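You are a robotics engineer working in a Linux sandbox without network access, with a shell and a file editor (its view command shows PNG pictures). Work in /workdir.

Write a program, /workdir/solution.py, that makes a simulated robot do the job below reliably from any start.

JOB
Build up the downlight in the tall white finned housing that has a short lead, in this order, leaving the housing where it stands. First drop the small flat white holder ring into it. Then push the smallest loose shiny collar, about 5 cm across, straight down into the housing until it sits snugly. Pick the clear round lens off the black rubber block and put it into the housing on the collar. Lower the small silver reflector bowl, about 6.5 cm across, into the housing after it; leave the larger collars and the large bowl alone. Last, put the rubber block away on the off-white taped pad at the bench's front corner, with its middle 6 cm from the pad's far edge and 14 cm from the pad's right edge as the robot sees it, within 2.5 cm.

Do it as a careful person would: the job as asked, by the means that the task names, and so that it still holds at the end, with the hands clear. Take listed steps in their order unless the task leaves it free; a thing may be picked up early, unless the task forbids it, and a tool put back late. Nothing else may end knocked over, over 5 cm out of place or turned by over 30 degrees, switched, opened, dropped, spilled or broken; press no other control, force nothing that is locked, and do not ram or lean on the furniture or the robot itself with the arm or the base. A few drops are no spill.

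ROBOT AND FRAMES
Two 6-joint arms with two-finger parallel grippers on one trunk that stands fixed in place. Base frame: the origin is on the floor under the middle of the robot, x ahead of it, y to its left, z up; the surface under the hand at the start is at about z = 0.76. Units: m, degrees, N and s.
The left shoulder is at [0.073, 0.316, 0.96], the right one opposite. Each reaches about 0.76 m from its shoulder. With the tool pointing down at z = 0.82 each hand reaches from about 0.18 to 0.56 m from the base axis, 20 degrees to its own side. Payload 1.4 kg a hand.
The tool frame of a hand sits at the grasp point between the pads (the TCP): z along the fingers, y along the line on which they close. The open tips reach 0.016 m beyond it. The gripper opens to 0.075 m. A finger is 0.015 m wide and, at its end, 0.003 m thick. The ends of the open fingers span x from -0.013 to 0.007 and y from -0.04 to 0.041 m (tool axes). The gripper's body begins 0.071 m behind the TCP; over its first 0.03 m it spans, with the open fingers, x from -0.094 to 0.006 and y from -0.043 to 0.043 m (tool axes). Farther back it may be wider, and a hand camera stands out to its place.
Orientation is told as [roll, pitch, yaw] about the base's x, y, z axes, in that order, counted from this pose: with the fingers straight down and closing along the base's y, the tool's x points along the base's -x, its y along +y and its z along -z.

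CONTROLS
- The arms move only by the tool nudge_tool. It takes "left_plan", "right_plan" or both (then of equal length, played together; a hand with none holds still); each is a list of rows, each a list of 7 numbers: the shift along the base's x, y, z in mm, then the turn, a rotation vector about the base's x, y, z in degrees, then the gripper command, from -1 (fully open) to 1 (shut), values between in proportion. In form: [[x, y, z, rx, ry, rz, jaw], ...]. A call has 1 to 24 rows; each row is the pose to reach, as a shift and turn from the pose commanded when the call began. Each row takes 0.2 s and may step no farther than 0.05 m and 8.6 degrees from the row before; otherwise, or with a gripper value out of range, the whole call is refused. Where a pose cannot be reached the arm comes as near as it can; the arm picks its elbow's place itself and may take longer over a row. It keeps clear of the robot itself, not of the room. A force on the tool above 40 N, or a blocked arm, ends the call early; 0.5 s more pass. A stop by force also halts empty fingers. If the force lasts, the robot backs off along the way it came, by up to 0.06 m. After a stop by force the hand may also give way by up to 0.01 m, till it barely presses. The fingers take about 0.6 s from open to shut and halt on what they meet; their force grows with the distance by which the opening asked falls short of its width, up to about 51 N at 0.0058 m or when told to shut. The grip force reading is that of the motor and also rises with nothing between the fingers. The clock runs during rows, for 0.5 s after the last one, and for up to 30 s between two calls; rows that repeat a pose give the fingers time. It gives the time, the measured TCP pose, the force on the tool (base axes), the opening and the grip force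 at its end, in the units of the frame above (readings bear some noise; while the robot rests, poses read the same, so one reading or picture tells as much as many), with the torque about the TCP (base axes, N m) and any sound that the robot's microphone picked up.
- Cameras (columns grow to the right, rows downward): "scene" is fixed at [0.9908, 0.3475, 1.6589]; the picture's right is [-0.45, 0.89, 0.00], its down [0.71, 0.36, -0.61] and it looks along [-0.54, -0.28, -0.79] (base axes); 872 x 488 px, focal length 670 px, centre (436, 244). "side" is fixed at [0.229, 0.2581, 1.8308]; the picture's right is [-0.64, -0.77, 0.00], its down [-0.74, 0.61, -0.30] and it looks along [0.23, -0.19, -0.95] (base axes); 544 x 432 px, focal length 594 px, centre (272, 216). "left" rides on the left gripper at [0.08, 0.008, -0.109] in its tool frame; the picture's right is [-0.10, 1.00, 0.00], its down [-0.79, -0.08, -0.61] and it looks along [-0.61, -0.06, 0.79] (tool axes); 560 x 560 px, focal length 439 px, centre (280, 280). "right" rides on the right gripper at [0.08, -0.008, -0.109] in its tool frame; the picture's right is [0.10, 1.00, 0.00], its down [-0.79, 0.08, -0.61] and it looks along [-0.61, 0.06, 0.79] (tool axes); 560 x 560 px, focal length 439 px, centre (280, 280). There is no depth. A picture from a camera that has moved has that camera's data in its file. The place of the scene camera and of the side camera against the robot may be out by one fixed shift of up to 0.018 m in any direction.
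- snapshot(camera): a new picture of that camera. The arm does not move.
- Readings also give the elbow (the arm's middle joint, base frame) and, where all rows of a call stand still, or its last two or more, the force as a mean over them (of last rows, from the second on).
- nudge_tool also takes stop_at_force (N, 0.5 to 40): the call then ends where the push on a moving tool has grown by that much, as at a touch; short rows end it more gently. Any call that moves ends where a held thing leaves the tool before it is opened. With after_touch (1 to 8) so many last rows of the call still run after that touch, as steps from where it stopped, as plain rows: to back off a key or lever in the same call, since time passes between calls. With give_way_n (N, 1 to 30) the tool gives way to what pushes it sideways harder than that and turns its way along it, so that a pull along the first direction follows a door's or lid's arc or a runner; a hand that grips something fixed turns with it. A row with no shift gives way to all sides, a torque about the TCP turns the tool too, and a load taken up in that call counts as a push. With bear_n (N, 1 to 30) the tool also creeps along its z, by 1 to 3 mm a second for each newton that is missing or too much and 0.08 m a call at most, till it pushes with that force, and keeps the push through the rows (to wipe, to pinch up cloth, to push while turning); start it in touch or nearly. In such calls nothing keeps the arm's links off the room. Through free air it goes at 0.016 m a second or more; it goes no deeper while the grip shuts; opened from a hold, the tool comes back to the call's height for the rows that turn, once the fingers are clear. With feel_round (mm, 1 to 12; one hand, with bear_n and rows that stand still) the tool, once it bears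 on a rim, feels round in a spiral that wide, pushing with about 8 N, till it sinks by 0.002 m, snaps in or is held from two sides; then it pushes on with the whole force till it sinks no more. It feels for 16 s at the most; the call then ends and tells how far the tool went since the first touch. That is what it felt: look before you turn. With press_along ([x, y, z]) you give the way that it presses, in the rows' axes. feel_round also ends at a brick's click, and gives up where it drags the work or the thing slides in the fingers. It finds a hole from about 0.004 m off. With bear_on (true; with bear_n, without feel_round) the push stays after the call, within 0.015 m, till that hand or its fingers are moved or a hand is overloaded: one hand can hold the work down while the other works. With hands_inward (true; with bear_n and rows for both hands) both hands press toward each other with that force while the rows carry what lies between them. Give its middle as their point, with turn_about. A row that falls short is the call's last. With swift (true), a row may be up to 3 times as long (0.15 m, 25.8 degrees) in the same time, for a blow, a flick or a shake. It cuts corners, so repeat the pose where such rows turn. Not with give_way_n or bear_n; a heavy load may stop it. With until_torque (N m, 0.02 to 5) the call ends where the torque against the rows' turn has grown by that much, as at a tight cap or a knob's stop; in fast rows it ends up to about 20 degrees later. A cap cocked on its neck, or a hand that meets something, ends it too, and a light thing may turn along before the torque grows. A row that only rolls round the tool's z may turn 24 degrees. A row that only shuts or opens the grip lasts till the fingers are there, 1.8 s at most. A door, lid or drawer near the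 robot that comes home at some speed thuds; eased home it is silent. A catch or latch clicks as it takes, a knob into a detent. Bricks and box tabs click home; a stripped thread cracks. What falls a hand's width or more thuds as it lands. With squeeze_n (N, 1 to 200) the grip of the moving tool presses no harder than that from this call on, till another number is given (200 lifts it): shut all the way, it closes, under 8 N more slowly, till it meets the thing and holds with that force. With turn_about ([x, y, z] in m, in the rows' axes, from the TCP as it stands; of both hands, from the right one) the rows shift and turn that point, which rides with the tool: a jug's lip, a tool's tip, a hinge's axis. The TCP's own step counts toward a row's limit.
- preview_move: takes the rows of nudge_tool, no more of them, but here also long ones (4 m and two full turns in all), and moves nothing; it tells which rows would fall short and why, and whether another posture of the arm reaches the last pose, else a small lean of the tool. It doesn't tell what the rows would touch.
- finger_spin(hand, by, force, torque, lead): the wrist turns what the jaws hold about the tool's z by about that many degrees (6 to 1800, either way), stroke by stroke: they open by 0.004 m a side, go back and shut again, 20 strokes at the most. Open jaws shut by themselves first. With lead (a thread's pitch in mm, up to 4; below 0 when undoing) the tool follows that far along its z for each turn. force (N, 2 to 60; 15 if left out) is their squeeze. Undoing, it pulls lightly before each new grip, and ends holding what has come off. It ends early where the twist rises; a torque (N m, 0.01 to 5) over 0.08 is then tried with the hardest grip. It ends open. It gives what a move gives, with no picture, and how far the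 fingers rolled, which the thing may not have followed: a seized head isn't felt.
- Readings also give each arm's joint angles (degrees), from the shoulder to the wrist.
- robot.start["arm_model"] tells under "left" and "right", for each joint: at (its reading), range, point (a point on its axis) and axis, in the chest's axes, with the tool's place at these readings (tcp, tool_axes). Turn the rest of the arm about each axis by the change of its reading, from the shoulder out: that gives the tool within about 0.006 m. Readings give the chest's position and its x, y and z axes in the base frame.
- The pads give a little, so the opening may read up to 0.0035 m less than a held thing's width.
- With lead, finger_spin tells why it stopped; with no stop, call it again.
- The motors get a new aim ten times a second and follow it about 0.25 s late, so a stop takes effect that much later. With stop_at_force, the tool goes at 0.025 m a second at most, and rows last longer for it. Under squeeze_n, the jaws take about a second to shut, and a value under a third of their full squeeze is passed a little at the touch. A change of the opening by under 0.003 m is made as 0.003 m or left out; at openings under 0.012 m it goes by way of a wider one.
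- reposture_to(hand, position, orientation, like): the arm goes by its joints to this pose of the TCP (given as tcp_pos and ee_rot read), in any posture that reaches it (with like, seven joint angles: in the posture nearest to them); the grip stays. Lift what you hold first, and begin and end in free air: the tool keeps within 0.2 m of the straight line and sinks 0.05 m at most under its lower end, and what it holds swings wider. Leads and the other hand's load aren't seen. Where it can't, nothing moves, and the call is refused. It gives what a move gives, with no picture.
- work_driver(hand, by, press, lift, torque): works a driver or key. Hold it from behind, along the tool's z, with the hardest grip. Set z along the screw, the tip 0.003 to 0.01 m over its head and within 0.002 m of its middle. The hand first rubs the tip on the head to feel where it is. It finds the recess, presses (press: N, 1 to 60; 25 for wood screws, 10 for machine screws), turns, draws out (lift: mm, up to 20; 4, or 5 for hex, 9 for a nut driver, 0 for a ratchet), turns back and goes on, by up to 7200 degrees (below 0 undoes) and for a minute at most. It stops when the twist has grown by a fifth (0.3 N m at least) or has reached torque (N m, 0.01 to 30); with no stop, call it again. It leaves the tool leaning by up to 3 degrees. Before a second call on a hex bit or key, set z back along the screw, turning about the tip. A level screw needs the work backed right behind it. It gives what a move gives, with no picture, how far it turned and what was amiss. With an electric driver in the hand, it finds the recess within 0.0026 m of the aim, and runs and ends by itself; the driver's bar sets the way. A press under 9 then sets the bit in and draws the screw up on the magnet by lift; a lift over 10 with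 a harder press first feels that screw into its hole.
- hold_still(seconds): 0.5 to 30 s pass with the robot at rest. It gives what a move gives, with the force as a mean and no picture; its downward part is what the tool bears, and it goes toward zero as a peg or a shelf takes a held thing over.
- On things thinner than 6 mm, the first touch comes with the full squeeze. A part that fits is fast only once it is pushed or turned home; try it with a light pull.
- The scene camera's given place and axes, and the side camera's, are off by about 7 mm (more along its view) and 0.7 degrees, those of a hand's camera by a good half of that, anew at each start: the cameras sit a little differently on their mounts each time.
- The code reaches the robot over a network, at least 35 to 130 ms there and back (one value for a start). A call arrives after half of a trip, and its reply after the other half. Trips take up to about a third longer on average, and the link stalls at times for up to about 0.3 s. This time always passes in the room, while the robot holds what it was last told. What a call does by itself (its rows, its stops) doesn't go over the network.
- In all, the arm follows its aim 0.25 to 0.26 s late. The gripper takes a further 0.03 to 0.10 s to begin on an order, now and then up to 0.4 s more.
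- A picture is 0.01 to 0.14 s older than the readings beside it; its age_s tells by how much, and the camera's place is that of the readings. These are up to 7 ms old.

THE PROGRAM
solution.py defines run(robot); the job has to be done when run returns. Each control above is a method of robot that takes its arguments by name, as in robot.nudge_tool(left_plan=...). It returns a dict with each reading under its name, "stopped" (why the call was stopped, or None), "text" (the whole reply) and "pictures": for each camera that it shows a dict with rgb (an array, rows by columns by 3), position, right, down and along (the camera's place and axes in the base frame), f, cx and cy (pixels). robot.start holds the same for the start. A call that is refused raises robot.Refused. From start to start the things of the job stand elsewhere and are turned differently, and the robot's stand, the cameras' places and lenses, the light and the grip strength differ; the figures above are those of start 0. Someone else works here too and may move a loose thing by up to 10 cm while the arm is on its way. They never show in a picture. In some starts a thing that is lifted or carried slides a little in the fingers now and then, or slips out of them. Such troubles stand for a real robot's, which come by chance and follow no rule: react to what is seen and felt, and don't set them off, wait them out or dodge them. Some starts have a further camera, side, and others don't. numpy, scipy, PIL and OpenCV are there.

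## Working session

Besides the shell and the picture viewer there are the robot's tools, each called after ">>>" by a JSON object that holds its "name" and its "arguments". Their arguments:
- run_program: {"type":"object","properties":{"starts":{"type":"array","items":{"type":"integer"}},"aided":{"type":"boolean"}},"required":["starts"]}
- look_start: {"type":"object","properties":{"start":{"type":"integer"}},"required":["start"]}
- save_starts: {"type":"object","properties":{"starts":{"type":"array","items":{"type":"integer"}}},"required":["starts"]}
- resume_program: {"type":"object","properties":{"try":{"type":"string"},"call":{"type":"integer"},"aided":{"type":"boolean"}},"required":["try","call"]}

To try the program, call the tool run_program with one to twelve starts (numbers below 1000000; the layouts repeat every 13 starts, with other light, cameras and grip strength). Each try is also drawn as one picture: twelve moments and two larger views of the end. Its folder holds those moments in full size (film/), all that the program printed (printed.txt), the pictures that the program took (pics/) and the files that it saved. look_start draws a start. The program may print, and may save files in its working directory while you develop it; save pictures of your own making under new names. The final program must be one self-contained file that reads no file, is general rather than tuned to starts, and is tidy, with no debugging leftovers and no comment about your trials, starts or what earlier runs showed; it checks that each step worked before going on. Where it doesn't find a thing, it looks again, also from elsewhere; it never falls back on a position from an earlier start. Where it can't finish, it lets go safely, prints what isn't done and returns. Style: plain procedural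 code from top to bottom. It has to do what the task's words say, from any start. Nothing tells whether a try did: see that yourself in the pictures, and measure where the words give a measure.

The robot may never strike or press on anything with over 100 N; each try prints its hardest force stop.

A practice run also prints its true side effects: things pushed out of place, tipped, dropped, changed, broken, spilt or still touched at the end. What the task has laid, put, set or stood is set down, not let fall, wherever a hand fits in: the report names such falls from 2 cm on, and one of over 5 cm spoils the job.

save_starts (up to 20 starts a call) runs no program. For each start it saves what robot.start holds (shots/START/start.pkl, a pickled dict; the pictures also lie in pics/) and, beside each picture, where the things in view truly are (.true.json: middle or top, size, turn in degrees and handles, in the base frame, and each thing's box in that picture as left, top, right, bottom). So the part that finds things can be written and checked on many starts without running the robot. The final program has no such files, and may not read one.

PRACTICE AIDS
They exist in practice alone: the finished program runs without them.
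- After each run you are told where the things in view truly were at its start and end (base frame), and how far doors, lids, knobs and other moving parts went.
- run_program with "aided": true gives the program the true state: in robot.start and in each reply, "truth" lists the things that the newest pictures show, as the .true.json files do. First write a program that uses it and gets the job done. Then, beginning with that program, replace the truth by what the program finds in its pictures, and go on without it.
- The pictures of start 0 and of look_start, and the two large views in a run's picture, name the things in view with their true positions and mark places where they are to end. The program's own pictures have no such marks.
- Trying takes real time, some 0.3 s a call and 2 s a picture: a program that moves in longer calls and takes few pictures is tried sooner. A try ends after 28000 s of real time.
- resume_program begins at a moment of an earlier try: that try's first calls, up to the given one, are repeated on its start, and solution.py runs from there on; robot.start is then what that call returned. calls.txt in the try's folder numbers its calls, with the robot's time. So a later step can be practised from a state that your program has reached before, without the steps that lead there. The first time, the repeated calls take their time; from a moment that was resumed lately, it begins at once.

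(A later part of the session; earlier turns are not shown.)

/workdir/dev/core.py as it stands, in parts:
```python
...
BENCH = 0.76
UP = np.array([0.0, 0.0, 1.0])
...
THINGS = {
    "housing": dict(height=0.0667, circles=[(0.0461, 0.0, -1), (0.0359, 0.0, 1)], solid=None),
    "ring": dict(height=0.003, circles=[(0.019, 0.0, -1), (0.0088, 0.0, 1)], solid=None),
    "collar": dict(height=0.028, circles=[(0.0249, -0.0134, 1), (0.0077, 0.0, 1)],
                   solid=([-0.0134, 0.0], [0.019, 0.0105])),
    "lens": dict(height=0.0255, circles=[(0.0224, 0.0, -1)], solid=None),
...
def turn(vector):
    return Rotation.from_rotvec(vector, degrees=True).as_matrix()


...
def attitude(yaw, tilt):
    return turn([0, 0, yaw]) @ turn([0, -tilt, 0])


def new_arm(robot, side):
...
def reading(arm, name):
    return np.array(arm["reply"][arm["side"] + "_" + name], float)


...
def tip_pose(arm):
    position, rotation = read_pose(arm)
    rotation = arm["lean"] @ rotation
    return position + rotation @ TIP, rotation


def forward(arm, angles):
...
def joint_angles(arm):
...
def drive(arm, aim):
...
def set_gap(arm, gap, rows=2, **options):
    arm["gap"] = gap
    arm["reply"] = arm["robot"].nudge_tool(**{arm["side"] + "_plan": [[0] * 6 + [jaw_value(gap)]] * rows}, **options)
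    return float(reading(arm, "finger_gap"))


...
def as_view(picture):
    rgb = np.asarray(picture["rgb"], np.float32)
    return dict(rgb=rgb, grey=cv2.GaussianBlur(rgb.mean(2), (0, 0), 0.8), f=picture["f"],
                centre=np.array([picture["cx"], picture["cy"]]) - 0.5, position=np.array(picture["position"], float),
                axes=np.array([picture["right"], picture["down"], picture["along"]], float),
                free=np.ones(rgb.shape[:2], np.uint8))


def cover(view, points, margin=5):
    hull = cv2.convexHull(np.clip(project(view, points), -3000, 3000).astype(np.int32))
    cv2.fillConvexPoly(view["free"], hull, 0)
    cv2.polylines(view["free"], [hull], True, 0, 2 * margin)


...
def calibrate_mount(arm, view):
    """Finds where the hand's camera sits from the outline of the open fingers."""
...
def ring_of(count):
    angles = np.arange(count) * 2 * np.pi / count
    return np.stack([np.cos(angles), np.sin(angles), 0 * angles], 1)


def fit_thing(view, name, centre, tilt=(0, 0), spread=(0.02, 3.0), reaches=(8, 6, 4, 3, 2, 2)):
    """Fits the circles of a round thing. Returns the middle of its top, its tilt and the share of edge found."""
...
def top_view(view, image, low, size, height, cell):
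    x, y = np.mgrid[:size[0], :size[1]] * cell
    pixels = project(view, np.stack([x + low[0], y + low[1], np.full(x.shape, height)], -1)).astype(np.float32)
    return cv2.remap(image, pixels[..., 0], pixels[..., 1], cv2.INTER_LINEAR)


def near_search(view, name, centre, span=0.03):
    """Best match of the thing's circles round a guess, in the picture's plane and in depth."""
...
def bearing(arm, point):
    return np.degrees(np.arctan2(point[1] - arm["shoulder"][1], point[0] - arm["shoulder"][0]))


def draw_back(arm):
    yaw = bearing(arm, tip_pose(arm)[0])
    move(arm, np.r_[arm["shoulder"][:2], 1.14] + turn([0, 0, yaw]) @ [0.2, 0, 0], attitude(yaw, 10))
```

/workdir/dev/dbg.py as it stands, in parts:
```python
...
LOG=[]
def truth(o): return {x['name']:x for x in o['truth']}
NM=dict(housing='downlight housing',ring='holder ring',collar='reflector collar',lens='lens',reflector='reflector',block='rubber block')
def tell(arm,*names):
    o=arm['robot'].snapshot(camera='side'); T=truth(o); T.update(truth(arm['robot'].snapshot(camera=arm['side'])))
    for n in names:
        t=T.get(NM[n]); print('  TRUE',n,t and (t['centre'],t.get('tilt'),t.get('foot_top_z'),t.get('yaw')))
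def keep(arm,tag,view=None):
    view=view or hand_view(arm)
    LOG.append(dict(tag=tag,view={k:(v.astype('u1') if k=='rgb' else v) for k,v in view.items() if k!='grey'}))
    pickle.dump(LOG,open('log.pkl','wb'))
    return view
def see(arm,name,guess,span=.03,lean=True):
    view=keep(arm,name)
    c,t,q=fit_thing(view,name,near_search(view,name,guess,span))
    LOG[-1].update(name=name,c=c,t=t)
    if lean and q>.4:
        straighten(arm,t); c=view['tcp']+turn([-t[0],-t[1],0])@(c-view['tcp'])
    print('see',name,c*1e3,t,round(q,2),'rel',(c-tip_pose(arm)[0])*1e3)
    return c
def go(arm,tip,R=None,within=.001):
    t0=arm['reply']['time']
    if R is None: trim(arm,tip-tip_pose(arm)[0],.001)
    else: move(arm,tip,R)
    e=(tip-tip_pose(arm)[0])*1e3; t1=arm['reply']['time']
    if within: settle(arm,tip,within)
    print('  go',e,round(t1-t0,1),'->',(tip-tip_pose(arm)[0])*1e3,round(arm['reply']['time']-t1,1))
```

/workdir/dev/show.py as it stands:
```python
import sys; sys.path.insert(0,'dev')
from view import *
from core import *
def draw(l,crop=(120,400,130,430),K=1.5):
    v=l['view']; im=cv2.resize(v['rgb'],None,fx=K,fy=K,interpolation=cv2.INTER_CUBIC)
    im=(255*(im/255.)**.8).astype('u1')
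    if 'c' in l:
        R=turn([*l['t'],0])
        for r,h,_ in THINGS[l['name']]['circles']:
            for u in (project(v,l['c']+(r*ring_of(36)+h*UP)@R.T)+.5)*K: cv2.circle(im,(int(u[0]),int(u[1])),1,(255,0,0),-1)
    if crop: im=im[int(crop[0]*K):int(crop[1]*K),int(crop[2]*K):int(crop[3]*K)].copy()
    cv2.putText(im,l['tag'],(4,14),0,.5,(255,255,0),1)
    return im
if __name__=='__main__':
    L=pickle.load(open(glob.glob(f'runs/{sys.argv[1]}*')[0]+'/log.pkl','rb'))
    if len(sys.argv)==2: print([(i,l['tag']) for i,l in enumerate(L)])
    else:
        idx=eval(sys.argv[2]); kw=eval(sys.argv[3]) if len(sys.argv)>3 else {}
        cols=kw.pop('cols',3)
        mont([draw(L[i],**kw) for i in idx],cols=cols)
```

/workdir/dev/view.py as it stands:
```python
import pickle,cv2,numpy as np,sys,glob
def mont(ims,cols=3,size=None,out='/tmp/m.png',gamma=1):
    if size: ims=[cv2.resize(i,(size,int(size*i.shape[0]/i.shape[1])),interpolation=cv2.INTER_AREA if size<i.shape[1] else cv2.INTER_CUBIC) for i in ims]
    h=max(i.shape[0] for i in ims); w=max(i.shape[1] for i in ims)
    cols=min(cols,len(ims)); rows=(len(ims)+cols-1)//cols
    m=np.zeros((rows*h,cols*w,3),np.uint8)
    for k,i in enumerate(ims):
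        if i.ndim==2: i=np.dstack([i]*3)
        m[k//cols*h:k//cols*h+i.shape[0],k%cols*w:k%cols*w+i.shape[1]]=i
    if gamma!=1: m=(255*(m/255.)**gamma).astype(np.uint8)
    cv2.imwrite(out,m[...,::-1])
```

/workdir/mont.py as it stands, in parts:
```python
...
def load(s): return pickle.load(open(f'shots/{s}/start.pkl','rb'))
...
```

>>> {"name": "run_program", "arguments": {"starts": [1], "aided": true}}

```text
start 1: the program ran to its end; ended at 60 s after 80 calls; force stops 0; side effects: none; picture: runs/015_start1/film.png
truly, at the start (base frame, m): holder ring middle [0.569, 0.35, 0.762], turned 107.0 degrees; downlight housing middle [0.547, 0.088, 0.794], turned -76.0 degrees; reflector collar middle [0.36, 0.04, 0.774], turned -90.0 degrees; first housing mouth top [0.547, 0.088, 0.775], turned -68.0 degrees; lens middle [0.34, 0.14, 0.785], turned -90.0 degrees; reflector middle [0.38, 0.24, 0.776], turned -90.0 degrees; rubber block middle [0.34, 0.14, 0.772], turned -90.0 degrees; taped work pad top [0.334, -0.182, 0.762], turned -90.0 degrees; right torque collar middle [0.325, -0.305, 0.971], turned to 60.0 degrees (shut 0.0, open 200.0); electric screwdriver middle [0.326, -0.305, 1.085], turned -60.0 degrees; right driver bit middle [0.324, -0.305, 0.917], turned to -0.0 degrees (shut 0.0, open 360.0); right start lever middle [0.338, -0.326, 1.057], turned to -0.0 degrees (shut 0.0, open 4.0); tissue paper middle [0.264, -0.215, 0.762], its own corners [[0.224, -0.196, 0.762], [0.245, -0.255, 0.762], [0.303, -0.233, 0.762], [0.282, -0.175, 0.762]], 100% lying open; tissue paper middle [0.31, 0.356, 0.762], its own corners [[0.301, 0.353, 0.764], [0.306, 0.347, 0.76], [0.319, 0.358, 0.76], [0.313, 0.365, 0.76]], 100% lying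 open; small downlight housing middle [0.491, -0.169, 0.783], turned -90.0 degrees; large reflector collar middle [0.368, 0.702, 0.78], turned -22.0 degrees
truly, at the end (base frame, m): holder ring middle [0.569, 0.35, 0.762], turned 107.0 degrees; downlight housing middle [0.547, 0.088, 0.794], turned -76.0 degrees; reflector collar middle [0.361, 0.038, 0.774], turned -90.0 degrees; first housing mouth top [0.547, 0.088, 0.775], turned -68.0 degrees; reflector middle [0.38, 0.24, 0.776], turned -90.0 degrees; rubber block middle [0.34, 0.14, 0.772], turned -90.0 degrees; taped work pad top [0.334, -0.182, 0.762], turned -90.0 degrees; lead connector middle [0.46, 0.086, 0.763], turned -106.0 degrees; downlight lead middle [0.498, 0.078, 0.764]; screw middle [0.528, -0.069, 0.762], turned 98.0 degrees; screw middle [0.525, -0.072, 0.763], turned -80.0 degrees; screw middle [0.54, -0.065, 0.762], turned 105.0 degrees; screw middle [0.538, -0.07, 0.764], turned -65.0 degrees; screw middle [0.528, -0.087, 0.762], turned -64.0 degrees; screw middle [0.536, -0.085, 0.763], turned 111.0 degrees; screw middle [0.548, -0.067, 0.762], turned 100.0 degrees
truly, parts that move: right torque collar turns from 0 (shut) to 200 (open) degrees: 60 at the start, 60 to 60 on the way, 60 at the end; right driver bit turns from 0 (shut) to 360 (open) degrees: -0 at the start, -0 to -0 on the way, -0 at the end; right start lever turns from 0 (shut) to 4 (open) degrees: -0 at the start, -0 to -0 on the way, -0 at the end
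.9 -0.5] 0.0
  go [ 0.  -0.5  1.1] 0.9 -> [ 0.  -0.5  1.1] 0.0
see collar [357.8  37.3 790.5] [-0.6  0.2] 0.91 rel [ -2.2  -3.3 -31.4]
  go [ 0.7 -1.1  1.5] 0.8 -> [0.6 0.6 1.7] 0.8
see collar [357.3  36.4 790.7] [0.  0.1] 0.94 rel [ 0.1 -0.3 -8.1]
  go [ 2.3 -2.2  2.8] 0.9 -> [-0.3  0.2 -0.8] 1.6
  go [ 0.6 -0.1 -0. ] 0.8 -> [ 0.6 -0.1 -0. ] 0.0
gap 0.0268 6.3 [ 0.2 -0.2 -8.9]
STOP stopped (left hand): the held thing left the tool; the commanded pose is now the measured one
  go [ 0.1 -1.2  2.5] 1.3 -> [ 0.1 -1.2  2.5] 0.0
gap 0.0156 0.0
  TRUE collar ([0.36, 0.04, 0.774], 0, [0.76, 0.788], -90.0)
see collar [351.4  35.7 805.6] [-1.2 -0.3] 0.14 rel [-6.  -1.7  6.2]
  go [-1.9  1.2 -8.8] 1.1 -> [-1.9  1.2 -8.8] 0.0
  go [ 0.7  0.4 -0.6] 0.9 -> [ 0.7  0.4 -0.6] 0.0
  TRUE collar ([0.36, 0.04, 0.774], 0, [0.76, 0.788], -90.0)
===== collar 0.007 0 0.0085
  go [ 0.5  0.5 -1.3] 1.0 -> [ 0.5  0.5 -1.3] 0.0
  go [-0.4 -0.1  1.5] 0.9 -> [-0.4 -0.1  1.5] 0.0
see collar [358.6  38.2 790.4] [-0.1 -0. ] 0.93 rel [ -1.7  -1.9 -31.1]
  go [ 0.2 -1.5  1.5] 0.8 -> [ 0.2 -0.2  0.3] 2.4
see collar [357.4  36.1 790.8] [ 0.2 -0. ] 0.96 rel [-1.  -2.2 -9.3]
  go [-0.9 -0.2 -0.4] 1.0 -> [-0.9 -0.2 -0.4] 0.0
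  go [-0.7 -0.1 -5.8] 0.8 -> [-0.7 -0.1 -5.6] 4.8
gap 0.008 0.1 [ 1.7  0.1 -0.2]
  go [-0.1 -1.5 -0.3] 0.9 -> [-0.1 -1.5 -0.3] 0.0
gap 0.008 0.1
  TRUE collar ([0.36, 0.04, 0.774], 0, [0.76, 0.788], -90.0)
see collar [365.2  37.8 818.5] [-0.5 -0. ] 0.22 rel [6.  0.  7.6]
  go [-0.2  0.4  0.8] 1.2 -> [-0.2  0.4  0.8] 0.0
  go [-0.1 -0.1 -0.9] 0.8 -> [-0.1 -0.1 -0.9] 0.0
  TRUE collar ([0.36, 0.04, 0.774], 0, [0.76, 0.788], -90.0)
===== collar 0.019 0.066 0
  go [-0.   1.3 -0.9] 1.1 -> [-0.   1.3 -0.9] 0.0
  go [ 0.4 -0.8  2.5] 0.8 -> [ 0.3 -0.8  1.7] 0.9
see collar [359.2  38.2 791.1] [-0.2  0.1] 0.92 rel [ -0.5  -2.6 -30.2]
  go [0.6 0.3 1.1] 0.8 -> [0.6 0.3 1.1] 0.0
see collar [357.   36.4 790.5] [ 0.1 -0.2] 0.95 rel [-1.5 -1.5 -9.5]
  go [ 1.7 -1.3  2. ] 1.0 -> [0.1 0.5 1.8] 0.8
  go [ 2.7 -1.3  2.3] 0.8 -> [ 1.6 -0.3  1.4] 0.8
gap 0.0508 11.7 [  0.5  -1.8 -18.5]
  go [-0.1  0.1  0.2] 1.0 -> [-0.1  0.1  0.2] 0.0
gap 0.0508 11.5
  TRUE collar ([0.359, 0.039, 0.794], 1, [0.779, 0.809], -90.0)
see collar [355.8  35.8 811.6] [-0.2 -0.9] 0.91 rel [-1.8  1.3 19.7]
  go [-1.1  0.8 -1.1] 1.1 -> [-1.1  0.8 -1.1] 0.0
  go [-0.9 -0.7 -0.2] 0.9 -> [-0.9 -0.7 -0.2] 0.0
  TRUE collar ([0.361, 0.038, 0.774], 0, [0.76, 0.788], -90.0)
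[[1.6 8.6 5.  3.3 2.5 2.1]
 [2.1 8.1 2.7 4.2 3.4 1.9]]
```

```bash
cd /workdir; cat runs/015_start1/printed.txt; python3 dev/show.py 015
```

```text
[50.3 19.9  0.  21.7 86.2 90.6 -0.1]
  go [1.2 8.3 2.5] 3.0 -> [1.2 8.3 2.5] 0.0
  go [ 0.9 -0.5  4.6] 1.0 -> [ 0.9 -0.5  4.6] 0.0
0.8088235294117647 [-1.7  0.9 -0.8]
see housing [547.4  87.9 830.5] [-0.5 -1.1] 0.97 rel [  1.6  -0.7 -34.8]
===== collar 0.009 0.04 0
  go [-1.2  0.9 -0.5] 1.8 -> [-1.2  0.9 -0.5] 0.0
  go [ 0.  -0.5  1.1] 0.9 -> [ 0.  -0.5  1.1] 0.0
see collar [357.8  37.3 790.5] [-0.6  0.2] 0.91 rel [ -2.2  -3.3 -31.4]
  go [ 0.7 -1.1  1.5] 0.8 -> [0.6 0.6 1.7] 0.8
see collar [357.3  36.4 790.7] [0.  0.1] 0.94 rel [ 0.1 -0.3 -8.1]
  go [ 2.3 -2.2  2.8] 0.9 -> [-0.3  0.2 -0.8] 1.6
  go [ 0.6 -0.1 -0. ] 0.8 -> [ 0.6 -0.1 -0. ] 0.0
gap 0.0268 6.3 [ 0.2 -0.2 -8.9]
STOP stopped (left hand): the held thing left the tool; the commanded pose is now the measured one
  go [ 0.1 -1.2  2.5] 1.3 -> [ 0.1 -1.2  2.5] 0.0
gap 0.0156 0.0
  TRUE collar ([0.36, 0.04, 0.774], 0, [0.76, 0.788], -90.0)
see collar [351.4  35.7 805.6] [-1.2 -0.3] 0.14 rel [-6.  -1.7  6.2]
  go [-1.9  1.2 -8.8] 1.1 -> [-1.9  1.2 -8.8] 0.0
  go [ 0.7  0.4 -0.6] 0.9 -> [ 0.7  0.4 -0.6] 0.0
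  TRUE collar ([0.36, 0.04, 0.774], 0, [0.76, 0.788], -90.0)
===== collar 0.007 0 0.0085
  go [ 0.5  0.5 -1.3] 1.0 -> [ 0.5  0.5 -1.3] 0.0
  go [-0.4 -0.1  1.5] 0.9 -> [-0.4 -0.1  1.5] 0.0
see collar [358.6  38.2 790.4] [-0.1 -0. ] 0.93 rel [ -1.7  -1.9 -31.1]
  go [ 0.2 -1.5  1.5] 0.8 -> [ 0.2 -0.2  0.3] 2.4
see collar [357.4  36.1 790.8] [ 0.2 -0. ] 0.96 rel [-1.  -2.2 -9.3]
  go [-0.9 -0.2 -0.4] 1.0 -> [-0.9 -0.2 -0.4] 0.0
  go [-0.7 -0.1 -5.8] 0.8 -> [-0.7 -0.1 -5.6] 4.8
gap 0.008 0.1 [ 1.7  0.1 -0.2]
  go [-0.1 -1.5 -0.3] 0.9 -> [-0.1 -1.5 -0.3] 0.0
gap 0.008 0.1
  TRUE collar ([0.36, 0.04, 0.774], 0, [0.76, 0.788], -90.0)
see collar [365.2  37.8 818.5] [-0.5 -0. ] 0.22 rel [6.  0.  7.6]
  go [-0.2  0.4  0.8] 1.2 -> [-0.2  0.4  0.8] 0.0
  go [-0.1 -0.1 -0.9] 0.8 -> [-0.1 -0.1 -0.9] 0.0
  TRUE collar ([0.36, 0.04, 0.774], 0, [0.76, 0.788], -90.0)
===== collar 0.019 0.066 0
  go [-0.   1.3 -0.9] 1.1 -> [-0.   1.3 -0.9] 0.0
  go [ 0.4 -0.8  2.5] 0.8 -> [ 0.3 -0.8  1.7] 0.9
see collar [359.2  38.2 791.1] [-0.2  0.1] 0.92 rel [ -0.5  -2.6 -30.2]
  go [0.6 0.3 1.1] 0.8 -> [0.6 0.3 1.1] 0.0
see collar [357.   36.4 790.5] [ 0.1 -0.2] 0.95 rel [-1.5 -1.5 -9.5]
  go [ 1.7 -1.3  2. ] 1.0 -> [0.1 0.5 1.8] 0.8
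  go [ 2.7 -1.3  2.3] 0.8 -> [ 1.6 -0.3  1.4] 0.8
gap 0.0508 11.7 [  0.5  -1.8 -18.5]
  go [-0.1  0.1  0.2] 1.0 -> [-0.1  0.1  0.2] 0.0
gap 0.0508 11.5
  TRUE collar ([0.359, 0.039, 0.794], 1, [0.779, 0.809], -90.0)
see collar [355.8  35.8 811.6] [-0.2 -0.9] 0.91 rel [-1.8  1.3 19.7]
  go [-1.1  0.8 -1.1] 1.1 -> [-1.1  0.8 -1.1] 0.0
  go [-0.9 -0.7 -0.2] 0.9 -> [-0.9 -0.7 -0.2] 0.0
  TRUE collar ([0.361, 0.038, 0.774], 0, [0.76, 0.788], -90.0)
[[1.6 8.6 5.  3.3 2.5 2.1]
 [2.1 8.1 2.7 4.2 3.4 1.9]]
[(0, 'cal'), (1, 'housing'), (2, 'collar'), (3, 'collar'), (4, 'collar down'), (5, 'collar grip'), (6, 'collar'), (7, 'collar'), (8, 'collar'), (9, 'collar down'), (10, 'collar grip'), (11, 'collar'), (12, 'collar'), (13, 'collar'), (14, 'collar down'), (15, 'collar grip'), (16, 'collar')]
```

```bash
cd /workdir; python3 - <<'EOF'
s=open('dev/core.py').read()
s=s[:s.index('def draw_back')]+'''def draw_back(arm):
    drive(arm, np.array([joint_angles(arm)[0], -20, 85, 80, 90, 0]))


def tilt_for(arm, point):
    return float(np.clip(23 + (np.hypot(*(point - arm["shoulder"])[:2]) - 0.56) * 230, 23, 42))


def hide(view, name, top):
    radius = max(circle[0] for circle in THINGS[name]["circles"]) + 0.0015
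    depth = 0.003 if name == "lens" else THINGS[name]["height"]
    cover(view, np.vstack([top + radius * ring_of(16) - drop * UP for drop in (0, depth)]), 2)
'''
open('dev/core.py','w').write(s)
EOF
python3 -c "
import sys,pickle; sys.path.insert(0,'dev')
from core import *
class R: start=pickle.load(open('shots/1/start.pkl','rb'))
a=new_arm(R,'right')
for q in ([44,-20,85,80,90,0],[44,-25,80,80,90,0],[44,-30,100,85,90,0],[44,-10,70,88,90,0]):
    p,r,_=forward(a,q); print(q,p.round(3),np.hypot(*(p-a['shoulder'])[:2]).round(3),Rotation.from_matrix(r).as_euler('xyz',degrees=True).round())
print(a['shoulder'])
"
cat > dev/e13.py <<'EOF'
GRIP=dict(ring=(.0035,.052,0,12,.024),collar=(.019,.066,0,15,.013),lens=(.0045,.058,0,10,.018),reflector=(.008,.02,.04,30,.0))
def run(robot):
    arm=new_arm(robot,'left'); T=truth(robot.start)
    P={n:np.r_[T[NM[n]]['centre'][:2],BENCH+THINGS[n]['height']] for n in THINGS}
    right=new_arm(robot,'right')
    if tip_pose(right)[0][1]>-.2: draw_back(right)
    tau=tilt_for(arm,P['housing']); print('tau',tau)
    def RR(n,t=0): return attitude(bearing(arm,P[n]),t or tau)
    def above(n,h=.9): go(arm,np.r_[P[n][:2],h],RR(n),0)
    def inspect(tag):
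        above('housing',.9)
        b=bearing(arm,P['housing']); R=attitude(b,tau+4)@turn([0,0,95])
        go(arm,P['housing']+turn([0,0,b])@[0,.045,.07],R,0); keep(arm,'insp '+tag); tell(arm,*NM)
        above('housing',.9)
    above('housing',.92); above('housing',.87)
    print(calibrate_mount(arm,keep(arm,'cal')),arm['mount']*1e3)
    P['housing']=see(arm,'housing',P['housing'])
    inspect('empty')
    for n,(depth,gap0,gap1,sq,sink) in GRIP.items():
        print('=====',n)
        above(n,.89); P[n][:2]=truth(robot.snapshot(camera='left'))[NM[n]]['centre'][:2]
        go(arm,P[n]+.035*UP,RR(n),.003)
        c=see(arm,n,P[n]); set_gap(arm,gap0)
        go(arm,c+.010*UP,RR(n)); c=see(arm,n,c,.008)
        go(arm,c-depth*UP,RR(n),within=.002)
        gap=set_gap(arm,gap1,rows=6,squeeze_n=sq)
        print('gap',gap,reading(arm,'gripper_force'),(tip_pose(arm)[0]-c)*1e3)
        go(arm,tip_pose(arm)[0]+.02*UP,RR(n),0)
        held=see(arm,n,tip_pose(arm)[0]+depth*UP,.006,lean=False); rel=held-tip_pose(arm)[0]
        above(n,.885); above('housing',.885)
        bottom=.003 if n=='lens' else THINGS[n]['height']
        for clear in (.015,.004):
            go(arm,P['housing']+(bottom+clear)*UP-rel,RR('housing'))
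            v=keep(arm,n+' over')
            held,ht,hq=fit_thing(v,n,tip_pose(arm)[0]+rel,spread=(.003,3)); rel=held-tip_pose(arm)[0]
            hide(v,n,held)
            H,t,q=fit_thing(v,'housing',near_search(v,'housing',P['housing'],.008)); LOG[-1].update(name='housing',c=H,t=t)
            print('held',(held-H)*1e3,ht,round(hq,2),'H',H*1e3,t,round(q,2)); tell(arm,n,'housing')
            if n!='reflector' or clear>.01: P['housing']=H
        tgt=H-rel*[1,1,0]
        go(arm,np.r_[tgt[:2],tip_pose(arm)[0][2]],within=.0006)
        go(arm,tgt-sink*UP,RR('housing'),.002)
        keep(arm,n+' in'); tell(arm,n,'housing')
        set_gap(arm,gap+.005 if gap1==0 else .02,rows=4); tell(arm,n,'housing')
        go(arm,tgt+.02*UP,RR('housing'),0)
        inspect(n)
        if n=='collar':
            set_gap(arm,0,rows=4)
            go(arm,H+.005*UP,RR('housing'))
            z=tip_pose(arm)[0][2]
            for k in range(5):
                arm['reply']=robot.nudge_tool(left_plan=[[0,0,-4*(i+1),0,0,0,1] for i in range(5)])
                print('push',(tip_pose(arm)[0]-H)*1e3,reading(arm,'wrist_force'),arm['reply']['stopped'],arm['reply'].get('sound')); tell(arm,n,'housing')
                if arm['reply']['stopped']: break
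            keep(arm,'pushed'); print(arm['reply']['text'])
            go(arm,H+.02*UP,RR('housing'),0); set_gap(arm,.06)
            inspect('pushed')
EOF
cat dev/core.py dev/dbg.py dev/e13.py > solution.py
```

```text
[44, -20, 85, 80, 90, 0] [ 0.224 -0.141  1.144] 0.228 [  0. -35.  44.]
[44, -25, 80, 80, 90, 0] [ 0.214 -0.152  1.188] 0.214 [  0. -45.  44.]
[44, -30, 100, 85, 90, 0] [ 0.175 -0.189  1.092] 0.159 [  0. -25.  44.]
[44, -10, 70, 88, 90, 0] [ 0.237 -0.129  1.167] 0.246 [  0. -32.  44.]
[ 0.0601 -0.3     0.9191]
```

```bash
cd /workdir; sed -i 's/\[joint_angles(arm)\[0\], -20, 85, 80, 90, 0\]/[joint_angles(arm)[0], -28, 100, 85, 90, 0]/' dev/core.py; cat dev/core.py dev/dbg.py dev/e13.py > solution.py
```

```text
(no output)
```

>>> {"name": "run_program", "arguments": {"starts": [1], "aided": true}}

```text
start 1: the program ran to its end; ended at 162 s after 228 calls; force stops 0; side effects: none; picture: runs/016_start1/film.png
truly, at the start (base frame, m): holder ring middle [0.569, 0.35, 0.762], turned 107.0 degrees; downlight housing middle [0.547, 0.088, 0.794], turned -76.0 degrees; reflector collar middle [0.36, 0.04, 0.774], turned -90.0 degrees; first housing mouth top [0.547, 0.088, 0.775], turned -68.0 degrees; lens middle [0.34, 0.14, 0.785], turned -90.0 degrees; reflector middle [0.38, 0.24, 0.776], turned -90.0 degrees; rubber block middle [0.34, 0.14, 0.772], turned -90.0 degrees; taped work pad top [0.334, -0.182, 0.762], turned -90.0 degrees; right torque collar middle [0.325, -0.305, 0.971], turned to 60.0 degrees (shut 0.0, open 200.0); electric screwdriver middle [0.326, -0.305, 1.085], turned -60.0 degrees; right driver bit middle [0.324, -0.305, 0.917], turned to -0.0 degrees (shut 0.0, open 360.0); right start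 lever middle [0.338, -0.326, 1.057], turned to -0.0 degrees (shut 0.0, open 4.0); tissue paper middle [0.264, -0.215, 0.762], its own corners [[0.224, -0.196, 0.762], [0.245, -0.255, 0.762], [0.303, -0.233, 0.762], [0.282, -0.175, 0.762]], 100% lying open; tissue paper middle [0.31, 0.356, 0.762], its own corners [[0.301, 0.353, 0.764], [0.306, 0.347, 0.76], [0.319, 0.358, 0.76], [0.313, 0.365, 0.76]], 100% lying open; small downlight housing middle [0.491, -0.169, 0.783], turned -90.0 degrees; large reflector collar middle [0.368, 0.702, 0.78], turned -22.0 degrees
truly, at the end (base frame, m): holder ring middle [0.548, 0.089, 0.778], turned 74.0 degrees; downlight housing middle [0.547, 0.088, 0.794], turned -75.0 degrees; reflector collar middle [0.548, 0.089, 0.79], turned -69.0 degrees; first housing mouth top [0.547, 0.088, 0.775], turned -67.0 degrees; lens middle [0.548, 0.088, 0.805], turned -84.0 degrees; reflector middle [0.547, 0.088, 0.812], turned -104.0 degrees; rubber block middle [0.34, 0.14, 0.772], turned -90.0 degrees; taped work pad top [0.334, -0.182, 0.762], turned -90.0 degrees; downlight lead middle [0.498, 0.078, 0.764]; lead connector middle [0.46, 0.086, 0.763], turned -106.0 degrees; electric screwdriver middle [0.326, -0.305, 1.085], turned -60.0 degrees; screw bag middle [0.622, -0.061, 0.784]; right start lever middle [0.338, -0.326, 1.057], turned to -0.0 degrees (shut 0.0, open 4.0); right torque collar middle [0.325, -0.305, 0.971], turned to 60.0 degrees (shut 0.0, open 200.0); right driver bit middle [0.324, -0.305, 0.917], turned to -0.0 degrees (shut 0.0, open 360.0); small downlight housing middle [0.491, -0.169, 0.783], turned -90.0 degrees
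truly, parts that move: right torque collar turns from 0 (shut) to 200 (open) degrees: 60 at the start, 60 to 60 on the way, 60 at the end; right driver bit turns from 0 (shut) to 360 (open) degrees: -0 at the start, -0 to -0 on the way, -0 at the end; right start lever turns from 0 (shut) to 4 (open) degrees: -0 at the start, -0 to -0 on the way, -0 at the end
8 -1.6] 1.3 -> [-0.5 -0.8 -1.6] 0.0
  TRUE housing ([0.547, 0.088, 0.794], 0, [0.76, 0.828], -75.0)
  TRUE ring ([0.548, 0.089, 0.778], 0, [0.776, 0.779], 74.0)
  TRUE collar ([0.548, 0.089, 0.79], 0, [0.776, 0.804], -69.0)
  TRUE lens ([0.548, 0.088, 0.805], 0, [0.804, 0.807], -84.0)
  TRUE reflector ([0.38, 0.24, 0.776], 0, [0.76, 0.793], -90.0)
  TRUE block ([0.34, 0.14, 0.772], 0, [0.76, 0.784], -90.0)
  go [0.4 0.4 0.6] 1.6 -> [0.4 0.4 0.6] 0.0
===== reflector
  go [0.1 0.7 0.3] 1.6 -> [0.1 0.7 0.3] 0.0
  go [-1.   0.6 -0.7] 1.1 -> [-1.   0.6 -0.7] 0.0
see reflector [378.5 240.  786.6] [1.2 0.2] 1.0 rel [ -2.5   0.9 -34.1]
  go [ 0.8 -0.9  0.3] 0.8 -> [0.4 0.2 1.3] 0.8
see reflector [378.4 238.7 786.9] [0.2 0.3] 0.97 rel [ 0.1 -1.1 -8.5]
  go [ 1.3  0.1 -0.2] 1.0 -> [ 1.3  0.1 -0.2] 0.0
gap 0.0332 0.0 [-0.9 -0.1 -8.6]
  go [ 0.9 -0.1  0.8] 0.9 -> [ 0.9 -0.1  0.8] 0.0
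see reflector [377.4 238.8 805.6] [ 0.  -0.2] 0.94 rel [0.8 0.1 8.1]
  go [-0.4 -0.2 -1.2] 1.0 -> [-0.4 -0.2 -1.2] 0.0
  go [0.4 0.1 1.6] 1.6 -> [0.4 0.1 1.6] 0.0
  go [ 1.6 -0.3  2. ] 0.9 -> [-0.   0.7 -1.9] 4.7
held [ 0.1  2.  41.6] [-0.1 -0.7] 0.81 H [545.4  85.3 830. ] [-1. -1.] 0.74
  TRUE reflector ([0.547, 0.09, 0.86], 1, [0.843, 0.877], -103.0)
  TRUE housing ([0.547, 0.088, 0.794], 0, [0.76, 0.828], -75.0)
  go [ 0.1 -1.   0.4] 1.2 -> [ 0.1 -1.   0.4] 0.0
held [ 0.4  0.8 28.5] [ 0.1 -0.3] 0.87 H [544.6  85.1 828.3] [-0.9 -0.9] 0.69
  TRUE reflector ([0.546, 0.089, 0.845], 1, [0.828, 0.862], -103.0)
  TRUE housing ([0.547, 0.088, 0.794], 0, [0.76, 0.828], -75.0)
  go [ 0.3 -0.8  2.6] 1.1 -> [0.7 0.4 0.8] 4.8
  go [-0.9 -0.5 -1.9] 0.9 -> [-0.9 -0.5 -1.9] 0.0
  TRUE reflector ([0.547, 0.087, 0.827], 1, [0.81, 0.845], -103.0)
  TRUE housing ([0.547, 0.088, 0.794], 0, [0.76, 0.828], -75.0)
  TRUE reflector ([0.547, 0.088, 0.812], 2, [0.794, 0.83], -104.0)
  TRUE housing ([0.547, 0.088, 0.794], 0, [0.76, 0.828], -75.0)
  go [ 1.8 -1.   3.5] 1.1 -> [ 1.8 -1.   3.5] 0.0
  go [-0.2 -0.2 -0.9] 0.9 -> [-0.2 -0.2 -0.9] 0.0
  go [-1.6 -0.6 -3.5] 1.3 -> [-1.6 -0.6 -3.5] 0.0
  TRUE housing ([0.547, 0.088, 0.794], 0, [0.76, 0.828], -75.0)
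  TRUE ring ([0.548, 0.089, 0.778], 0, [0.776, 0.779], 74.0)
  TRUE collar ([0.548, 0.089, 0.79], 0, [0.776, 0.804], -69.0)
  TRUE lens ([0.548, 0.088, 0.805], 0, [0.804, 0.807], -84.0)
  TRUE reflector ([0.547, 0.088, 0.812], 2, [0.794, 0.83], -104.0)
  TRUE block ([0.34, 0.14, 0.772], 0, [0.76, 0.784], -90.0)
  go [ 0.4 -0.2  2.4] 1.6 -> [ 0.4 -0.2  2.4] 0.0
```

```bash
cd /workdir; grep -v "^  go" runs/016_start1/printed.txt | grep -v "None$" | cut -c1-200; python3 dev/show.py 016
```

```text
tau 23.0
0.7941176470588235 [-1.7  0.9 -0.8]
see housing [547.2  87.9 830.3] [-0.5 -1. ] 0.98 rel [  1.1  -0.7 -36. ]
  TRUE housing ([0.547, 0.088, 0.794], 0, [0.76, 0.828], -76.0)
  TRUE ring ([0.569, 0.35, 0.762], 0, [0.76, 0.763], 107.0)
  TRUE collar ([0.36, 0.04, 0.774], 0, [0.76, 0.788], -90.0)
  TRUE lens ([0.34, 0.14, 0.785], 0, [0.784, 0.787], -90.0)
  TRUE reflector ([0.38, 0.24, 0.776], 0, [0.76, 0.793], -90.0)
  TRUE block ([0.34, 0.14, 0.772], 0, [0.76, 0.784], -90.0)
===== ring
see ring [568.6 348.8 766.3] [ 0.8 -0.3] 0.99 rel [ -0.   -0.6 -32.2]
see ring [568.6 349.1 766.3] [0.2 0.2] 0.99 rel [ 0.7 -0.3 -8.8]
gap 0.0368 12.4 [ 0.6 -1.3 -3.8]
see ring [565.6 348.2 782.8] [0.1 1.4] 0.95 rel [-0.1  0.6  3.5]
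held [-0.   1.3 17.4] [0.2 0.5] 0.84 H [546.8  86.9 829.4] [-0.9  0.2] 0.96
  TRUE ring ([0.548, 0.089, 0.842], 1, [0.84, 0.844], 74.0)
  TRUE housing ([0.547, 0.088, 0.794], 0, [0.76, 0.828], -76.0)
held [0.5 1.9 7.5] [0.4 0.1] 0.99 H [546.7  86.1 830.1] [-0.9 -0. ] 0.98
  TRUE ring ([0.548, 0.089, 0.832], 1, [0.83, 0.834], 74.0)
  TRUE housing ([0.547, 0.088, 0.794], 0, [0.76, 0.828], -76.0)
  TRUE ring ([0.549, 0.089, 0.806], 1, [0.804, 0.808], 74.0)
  TRUE housing ([0.547, 0.088, 0.794], 0, [0.76, 0.828], -76.0)
  TRUE ring ([0.548, 0.089, 0.778], 0, [0.776, 0.779], 74.0)
  TRUE housing ([0.547, 0.088, 0.794], 0, [0.76, 0.828], -76.0)
  TRUE housing ([0.547, 0.088, 0.794], 0, [0.76, 0.828], -76.0)
  TRUE ring ([0.548, 0.089, 0.778], 0, [0.776, 0.779], 74.0)
  TRUE collar ([0.36, 0.04, 0.774], 0, [0.76, 0.788], -90.0)
  TRUE lens ([0.34, 0.14, 0.785], 0, [0.784, 0.787], -90.0)
  TRUE reflector ([0.38, 0.24, 0.776], 0, [0.76, 0.793], -90.0)
  TRUE block ([0.34, 0.14, 0.772], 0, [0.76, 0.784], -90.0)
===== collar
see collar [357.6  36.8 790.5] [-1.5  0.3] 0.91 rel [ -2.3  -4.6 -31.7]
see collar [357.1  36.6 790.4] [-0.3  0.1] 0.92 rel [-0.4  0.  -8.7]
gap 0.051 12.8 [ -0.8   0.5 -20.2]
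see collar [355.3  38.  810.2] [1.2 0.1] 0.92 rel [ 0.1 -1.  20.7]
held [ 1.2 -0.4 41.8] [ 0.8 -0. ] 0.74 H [545.6  86.4 830.4] [ 0.1 -1.5] 0.71
  TRUE collar ([0.549, 0.088, 0.854], 1, [0.84, 0.868], -69.0)
  TRUE housing ([0.547, 0.088, 0.794], 0, [0.76, 0.828], -76.0)
held [-1.1 -0.  32. ] [0.3 0.3] 0.72 H [545.7  86.9 830.1] [ 0.2 -1.5] 0.68
  TRUE collar ([0.546, 0.088, 0.844], 1, [0.83, 0.859], -69.0)
  TRUE housing ([0.547, 0.088, 0.794], 0, [0.76, 0.828], -76.0)
  TRUE collar ([0.548, 0.088, 0.823], 1, [0.808, 0.837], -69.0)
  TRUE housing ([0.547, 0.088, 0.794], 0, [0.76, 0.828], -76.0)
  TRUE collar ([0.547, 0.089, 0.79], 0, [0.776, 0.804], -69.0)
  TRUE housing ([0.547, 0.088, 0.794], 0, [0.76, 0.828], -76.0)
  TRUE housing ([0.547, 0.088, 0.794], 0, [0.76, 0.828], -75.0)
  TRUE ring ([0.548, 0.089, 0.778], 0, [0.776, 0.779], 74.0)
  TRUE collar ([0.547, 0.089, 0.79], 0, [0.776, 0.804], -69.0)
  TRUE lens ([0.34, 0.14, 0.785], 0, [0.784, 0.787], -90.0)
  TRUE reflector ([0.38, 0.24, 0.776], 0, [0.76, 0.793], -90.0)
  TRUE block ([0.34, 0.14, 0.772], 0, [0.76, 0.784], -90.0)
  TRUE collar ([0.547, 0.089, 0.79], 0, [0.776, 0.804], -69.0)
  TRUE housing ([0.547, 0.088, 0.794], 0, [0.76, 0.828], -75.0)
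  TRUE collar ([0.547, 0.089, 0.79], 0, [0.776, 0.804], -69.0)
  TRUE housing ([0.547, 0.088, 0.794], 0, [0.76, 0.828], -75.0)
  TRUE collar ([0.548, 0.089, 0.79], 0, [0.776, 0.804], -69.0)
  TRUE housing ([0.547, 0.088, 0.794], 0, [0.76, 0.828], -75.0)
  TRUE collar ([0.548, 0.089, 0.79], 0, [0.776, 0.804], -69.0)
  TRUE housing ([0.547, 0.088, 0.794], 0, [0.76, 0.828], -75.0)
  TRUE collar ([0.548, 0.089, 0.79], 0, [0.776, 0.804], -69.0)
  TRUE housing ([0.547, 0.088, 0.794], 0, [0.76, 0.828], -75.0)
time: 92.5
left_tcp_pos: [0.5443, 0.0871, 0.8179]
left_ee_rot: [-1.0, -24.7, -23.4]
left_wrist_force: [-10.0, 4.0, 25.3]
left_ft_torque: [0.18, 0.26, -0.01]
left_finger_gap: 0.0006
left_gripper_force: 0.0
left_joint angles: [23.4, 51.4, 0.0, 68.6, 35.3, 89.0, 0.0]
left_elbow: [0.268, 0.21, 1.1249]
right_tcp_pos: [0.1779, -0.187, 1.0872]
right_ee_rot: [0.2, -22.6, 43.5]
right_wrist_force: [0.4, 0.5, 1.0]
right_ft_torque: [0.0, 0.03, -0.02]
right_finger_gap: 0.075
right_gripper_force: 0.1
right_joint angles: [43.6, -27.8, 0.0, 99.9, 85.3, 89.9, 0.1]
right_elbow: [-0.0149, -0.3711, 1.1941]
left joints allow a turn about the tool's z of: [120.0, -120.0]
chest position: [-0.0007, 0.0001, 0.9599]
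chest axes: [[1.0, 0.0, 0.0007], [0.0, 1.0, 0.0], [-0.0007, 0.0, 1.0]]
  TRUE housing ([0.547, 0.088, 0.794], 0, [0.76, 0.828], -75.0)
  TRUE ring ([0.548, 0.089, 0.778], 0, [0.776, 0.779], 74.0)
  TRUE collar ([0.548, 0.089, 0.79], 0, [0.776, 0.804], -69.0)
  TRUE lens ([0.34, 0.14, 0.785], 0, [0.784, 0.787], -90.0)
  TRUE reflector ([0.38, 0.24, 0.776], 0, [0.76, 0.793], -90.0)
  TRUE block ([0.34, 0.14, 0.772], 0, [0.76, 0.784], -90.0)
===== lens
see lens [338.7 138.6 787.2] [-0.1 -0.3] 0.89 rel [ -0.9  -1.2 -33.1]
see lens [338.  137.6 787.4] [ 0.  -0.4] 0.88 rel [-0.3 -1.8 -9.4]
gap 0.0436 13.3 [-1.4  0.8 -6.2]
see lens [337.2 137.7 809.1] [-0.3 -1. ] 0.94 rel [0.4 0.3 7.7]
held [-0.5 -2.  17.4] [ 0.1 -1. ] 0.98 H [545.9  88.1 829.6] [ 0.2 -0.9] 0.76
  TRUE lens ([0.547, 0.086, 0.843], 0, [0.842, 0.845], -84.0)
  TRUE housing ([0.547, 0.088, 0.794], 0, [0.76, 0.828], -75.0)
held [ 0.5 -0.7  5. ] [-0.2 -1.4] 1.0 H [546.   88.2 830.2] [ 0.3 -0.7] 0.73
  TRUE lens ([0.547, 0.087, 0.831], 0, [0.83, 0.833], -84.0)
  TRUE housing ([0.547, 0.088, 0.794], 0, [0.76, 0.828], -75.0)
  TRUE lens ([0.548, 0.088, 0.816], 0, [0.815, 0.818], -84.0)
  TRUE housing ([0.547, 0.088, 0.794], 0, [0.76, 0.828], -75.0)
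  TRUE lens ([0.548, 0.088, 0.805], 0, [0.804, 0.807], -84.0)
  TRUE housing ([0.547, 0.088, 0.794], 0, [0.76, 0.828], -75.0)
  TRUE housing ([0.547, 0.088, 0.794], 0, [0.76, 0.828], -75.0)
  TRUE ring ([0.548, 0.089, 0.778], 0, [0.776, 0.779], 74.0)
  TRUE collar ([0.548, 0.089, 0.79], 0, [0.776, 0.804], -69.0)
  TRUE lens ([0.548, 0.088, 0.805], 0, [0.804, 0.807], -84.0)
  TRUE reflector ([0.38, 0.24, 0.776], 0, [0.76, 0.793], -90.0)
  TRUE block ([0.34, 0.14, 0.772], 0, [0.76, 0.784], -90.0)
===== reflector
see reflector [378.5 240.  786.6] [1.2 0.2] 1.0 rel [ -2.5   0.9 -34.1]
see reflector [378.4 238.7 786.9] [0.2 0.3] 0.97 rel [ 0.1 -1.1 -8.5]
gap 0.0332 0.0 [-0.9 -0.1 -8.6]
see reflector [377.4 238.8 805.6] [ 0.  -0.2] 0.94 rel [0.8 0.1 8.1]
held [ 0.1  2.  41.6] [-0.1 -0.7] 0.81 H [545.4  85.3 830. ] [-1. -1.] 0.74
  TRUE reflector ([0.547, 0.09, 0.86], 1, [0.843, 0.877], -103.0)
  TRUE housing ([0.547, 0.088, 0.794], 0, [0.76, 0.828], -75.0)
held [ 0.4  0.8 28.5] [ 0.1 -0.3] 0.87 H [544.6  85.1 828.3] [-0.9 -0.9] 0.69
  TRUE reflector ([0.546, 0.089, 0.845], 1, [0.828, 0.862], -103.0)
  TRUE housing ([0.547, 0.088, 0.794], 0, [0.76, 0.828], -75.0)
  TRUE reflector ([0.547, 0.087, 0.827], 1, [0.81, 0.845], -103.0)
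  TRUE housing ([0.547, 0.088, 0.794], 0, [0.76, 0.828], -75.0)
  TRUE reflector ([0.547, 0.088, 0.812], 2, [0.794, 0.83], -104.0)
  TRUE housing ([0.547, 0.088, 0.794], 0, [0.76, 0.828], -75.0)
  TRUE housing ([0.547, 0.088, 0.794], 0, [0.76, 0.828], -75.0)
  TRUE ring ([0.548, 0.089, 0.778], 0, [0.776, 0.779], 74.0)
  TRUE collar ([0.548, 0.089, 0.79], 0, [0.776, 0.804], -69.0)
  TRUE lens ([0.548, 0.088, 0.805], 0, [0.804, 0.807], -84.0)
  TRUE reflector ([0.547, 0.088, 0.812], 2, [0.794, 0.83], -104.0)
  TRUE block ([0.34, 0.14, 0.772], 0, [0.76, 0.784], -90.0)
[(0, 'cal'), (1, 'housing'), (2, 'insp empty'), (3, 'ring'), (4, 'ring'), (5, 'ring'), (6, 'ring over'), (7, 'ring over'), (8, 'ring in'), (9, 'insp ring'), (10, 'collar'), (11, 'collar'), (12, 'collar'), (13, 'collar over'), (14, 'collar over'), (15, 'collar in'), (16, 'insp collar'), (17, 'pushed'), (18, 'insp pushed'), (19, 'lens'), (20, 'lens'), (21, 'lens'), (22, 'lens over'), (23, 'lens over'), (24, 'lens in'), (25, 'insp lens'), (26, 'reflector'), (27, 'reflector'), (28, 'reflector'), (29, 'reflector over'), (30, 'reflector over'), (31, 'reflector in'), (32, 'insp reflector')]
```

```bash
cd /workdir; grep push runs/016_start1/printed.txt; python3 dev/show.py 016 "[2,9,16,18,25,32]" "dict(K=0.9,crop=None,cols=3)"
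```

```text
push [ -0.6   0.1 -15.8] [ 2.6 -1.1  2.4] None None
push [  0.1   0.1 -25.1] [ 1.8 -0.4  7.9] None None
push [  0.2  -0.4 -26.3] [-1.4  0.9 13.8] None None
push [  0.1  -0.1 -27.4] [-2.4  1.5 19.5] None None
push [  0.2  -0.5 -28.8] [-10.    4.   25.3] None None
```

View /tmp/m.png

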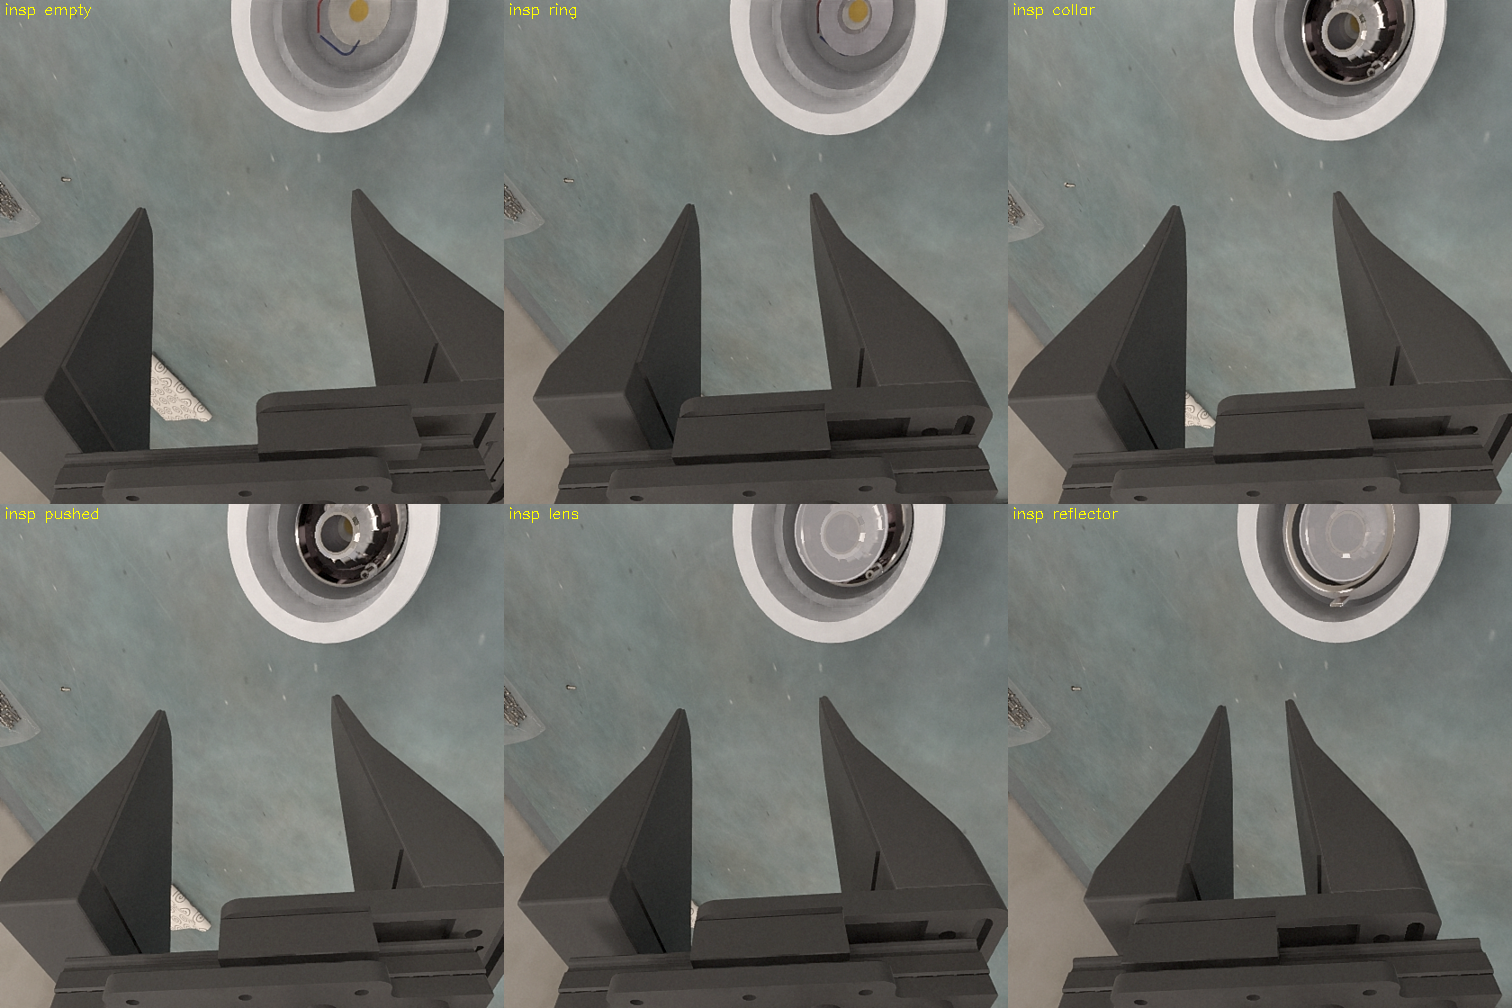

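```bash
cd /workdir; cat > dev/data.py <<'EOF'
import sys; sys.path.insert(0,'dev')
import pickle,json,glob,numpy as np,os
from view import *
np.set_printoptions(precision=2,suppress=True,linewidth=200)
NM=dict(housing='downlight housing',ring='holder ring',collar='reflector collar',lens='lens',reflector='reflector',block='rubber block',pad='taped work pad')
def load(s):
    S=pickle.load(open(f'shots/{s}/start.pkl','rb')); T={}
    for f in glob.glob(f'shots/{s}/pics/*.true.json'):
        for t in json.load(open(f))['things']: T[t['name']]=t
    return S,T
STARTS=sorted(int(d) for d in os.listdir('shots'))
EOF
python3 -c "
import sys; sys.path.insert(0,'dev')
from data import *
from core import *
ims=[]
for s in range(12):
    S,T=load(s); v=as_view(S['pictures']['scene'])
    im=top_view(v,v['rgb'],(0.15,-0.5),(300,550),.77,.002)[::-1,::-1].astype('u1').copy()
    cv2.putText(im,str(s),(4,14),0,.5,(255,255,0),1); ims.append(im)
mont(ims,3)
for n in NM.values(): print(n,{tuple(sorted(load(s)[1][n]['size'])) for s in STARTS if n in load(s)[1]})
"
```

```text
downlight housing {(0.068, 0.093, 0.093)}
holder ring {(0.003, 0.036, 0.038)}
reflector collar {(0.028, 0.053, 0.053)}
lens {(0.003, 0.045, 0.045)}
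reflector {(0.033, 0.066, 0.069)}
rubber block {(0.024, 0.03, 0.06)}
taped work pad {(0.24, 0.288)}
```

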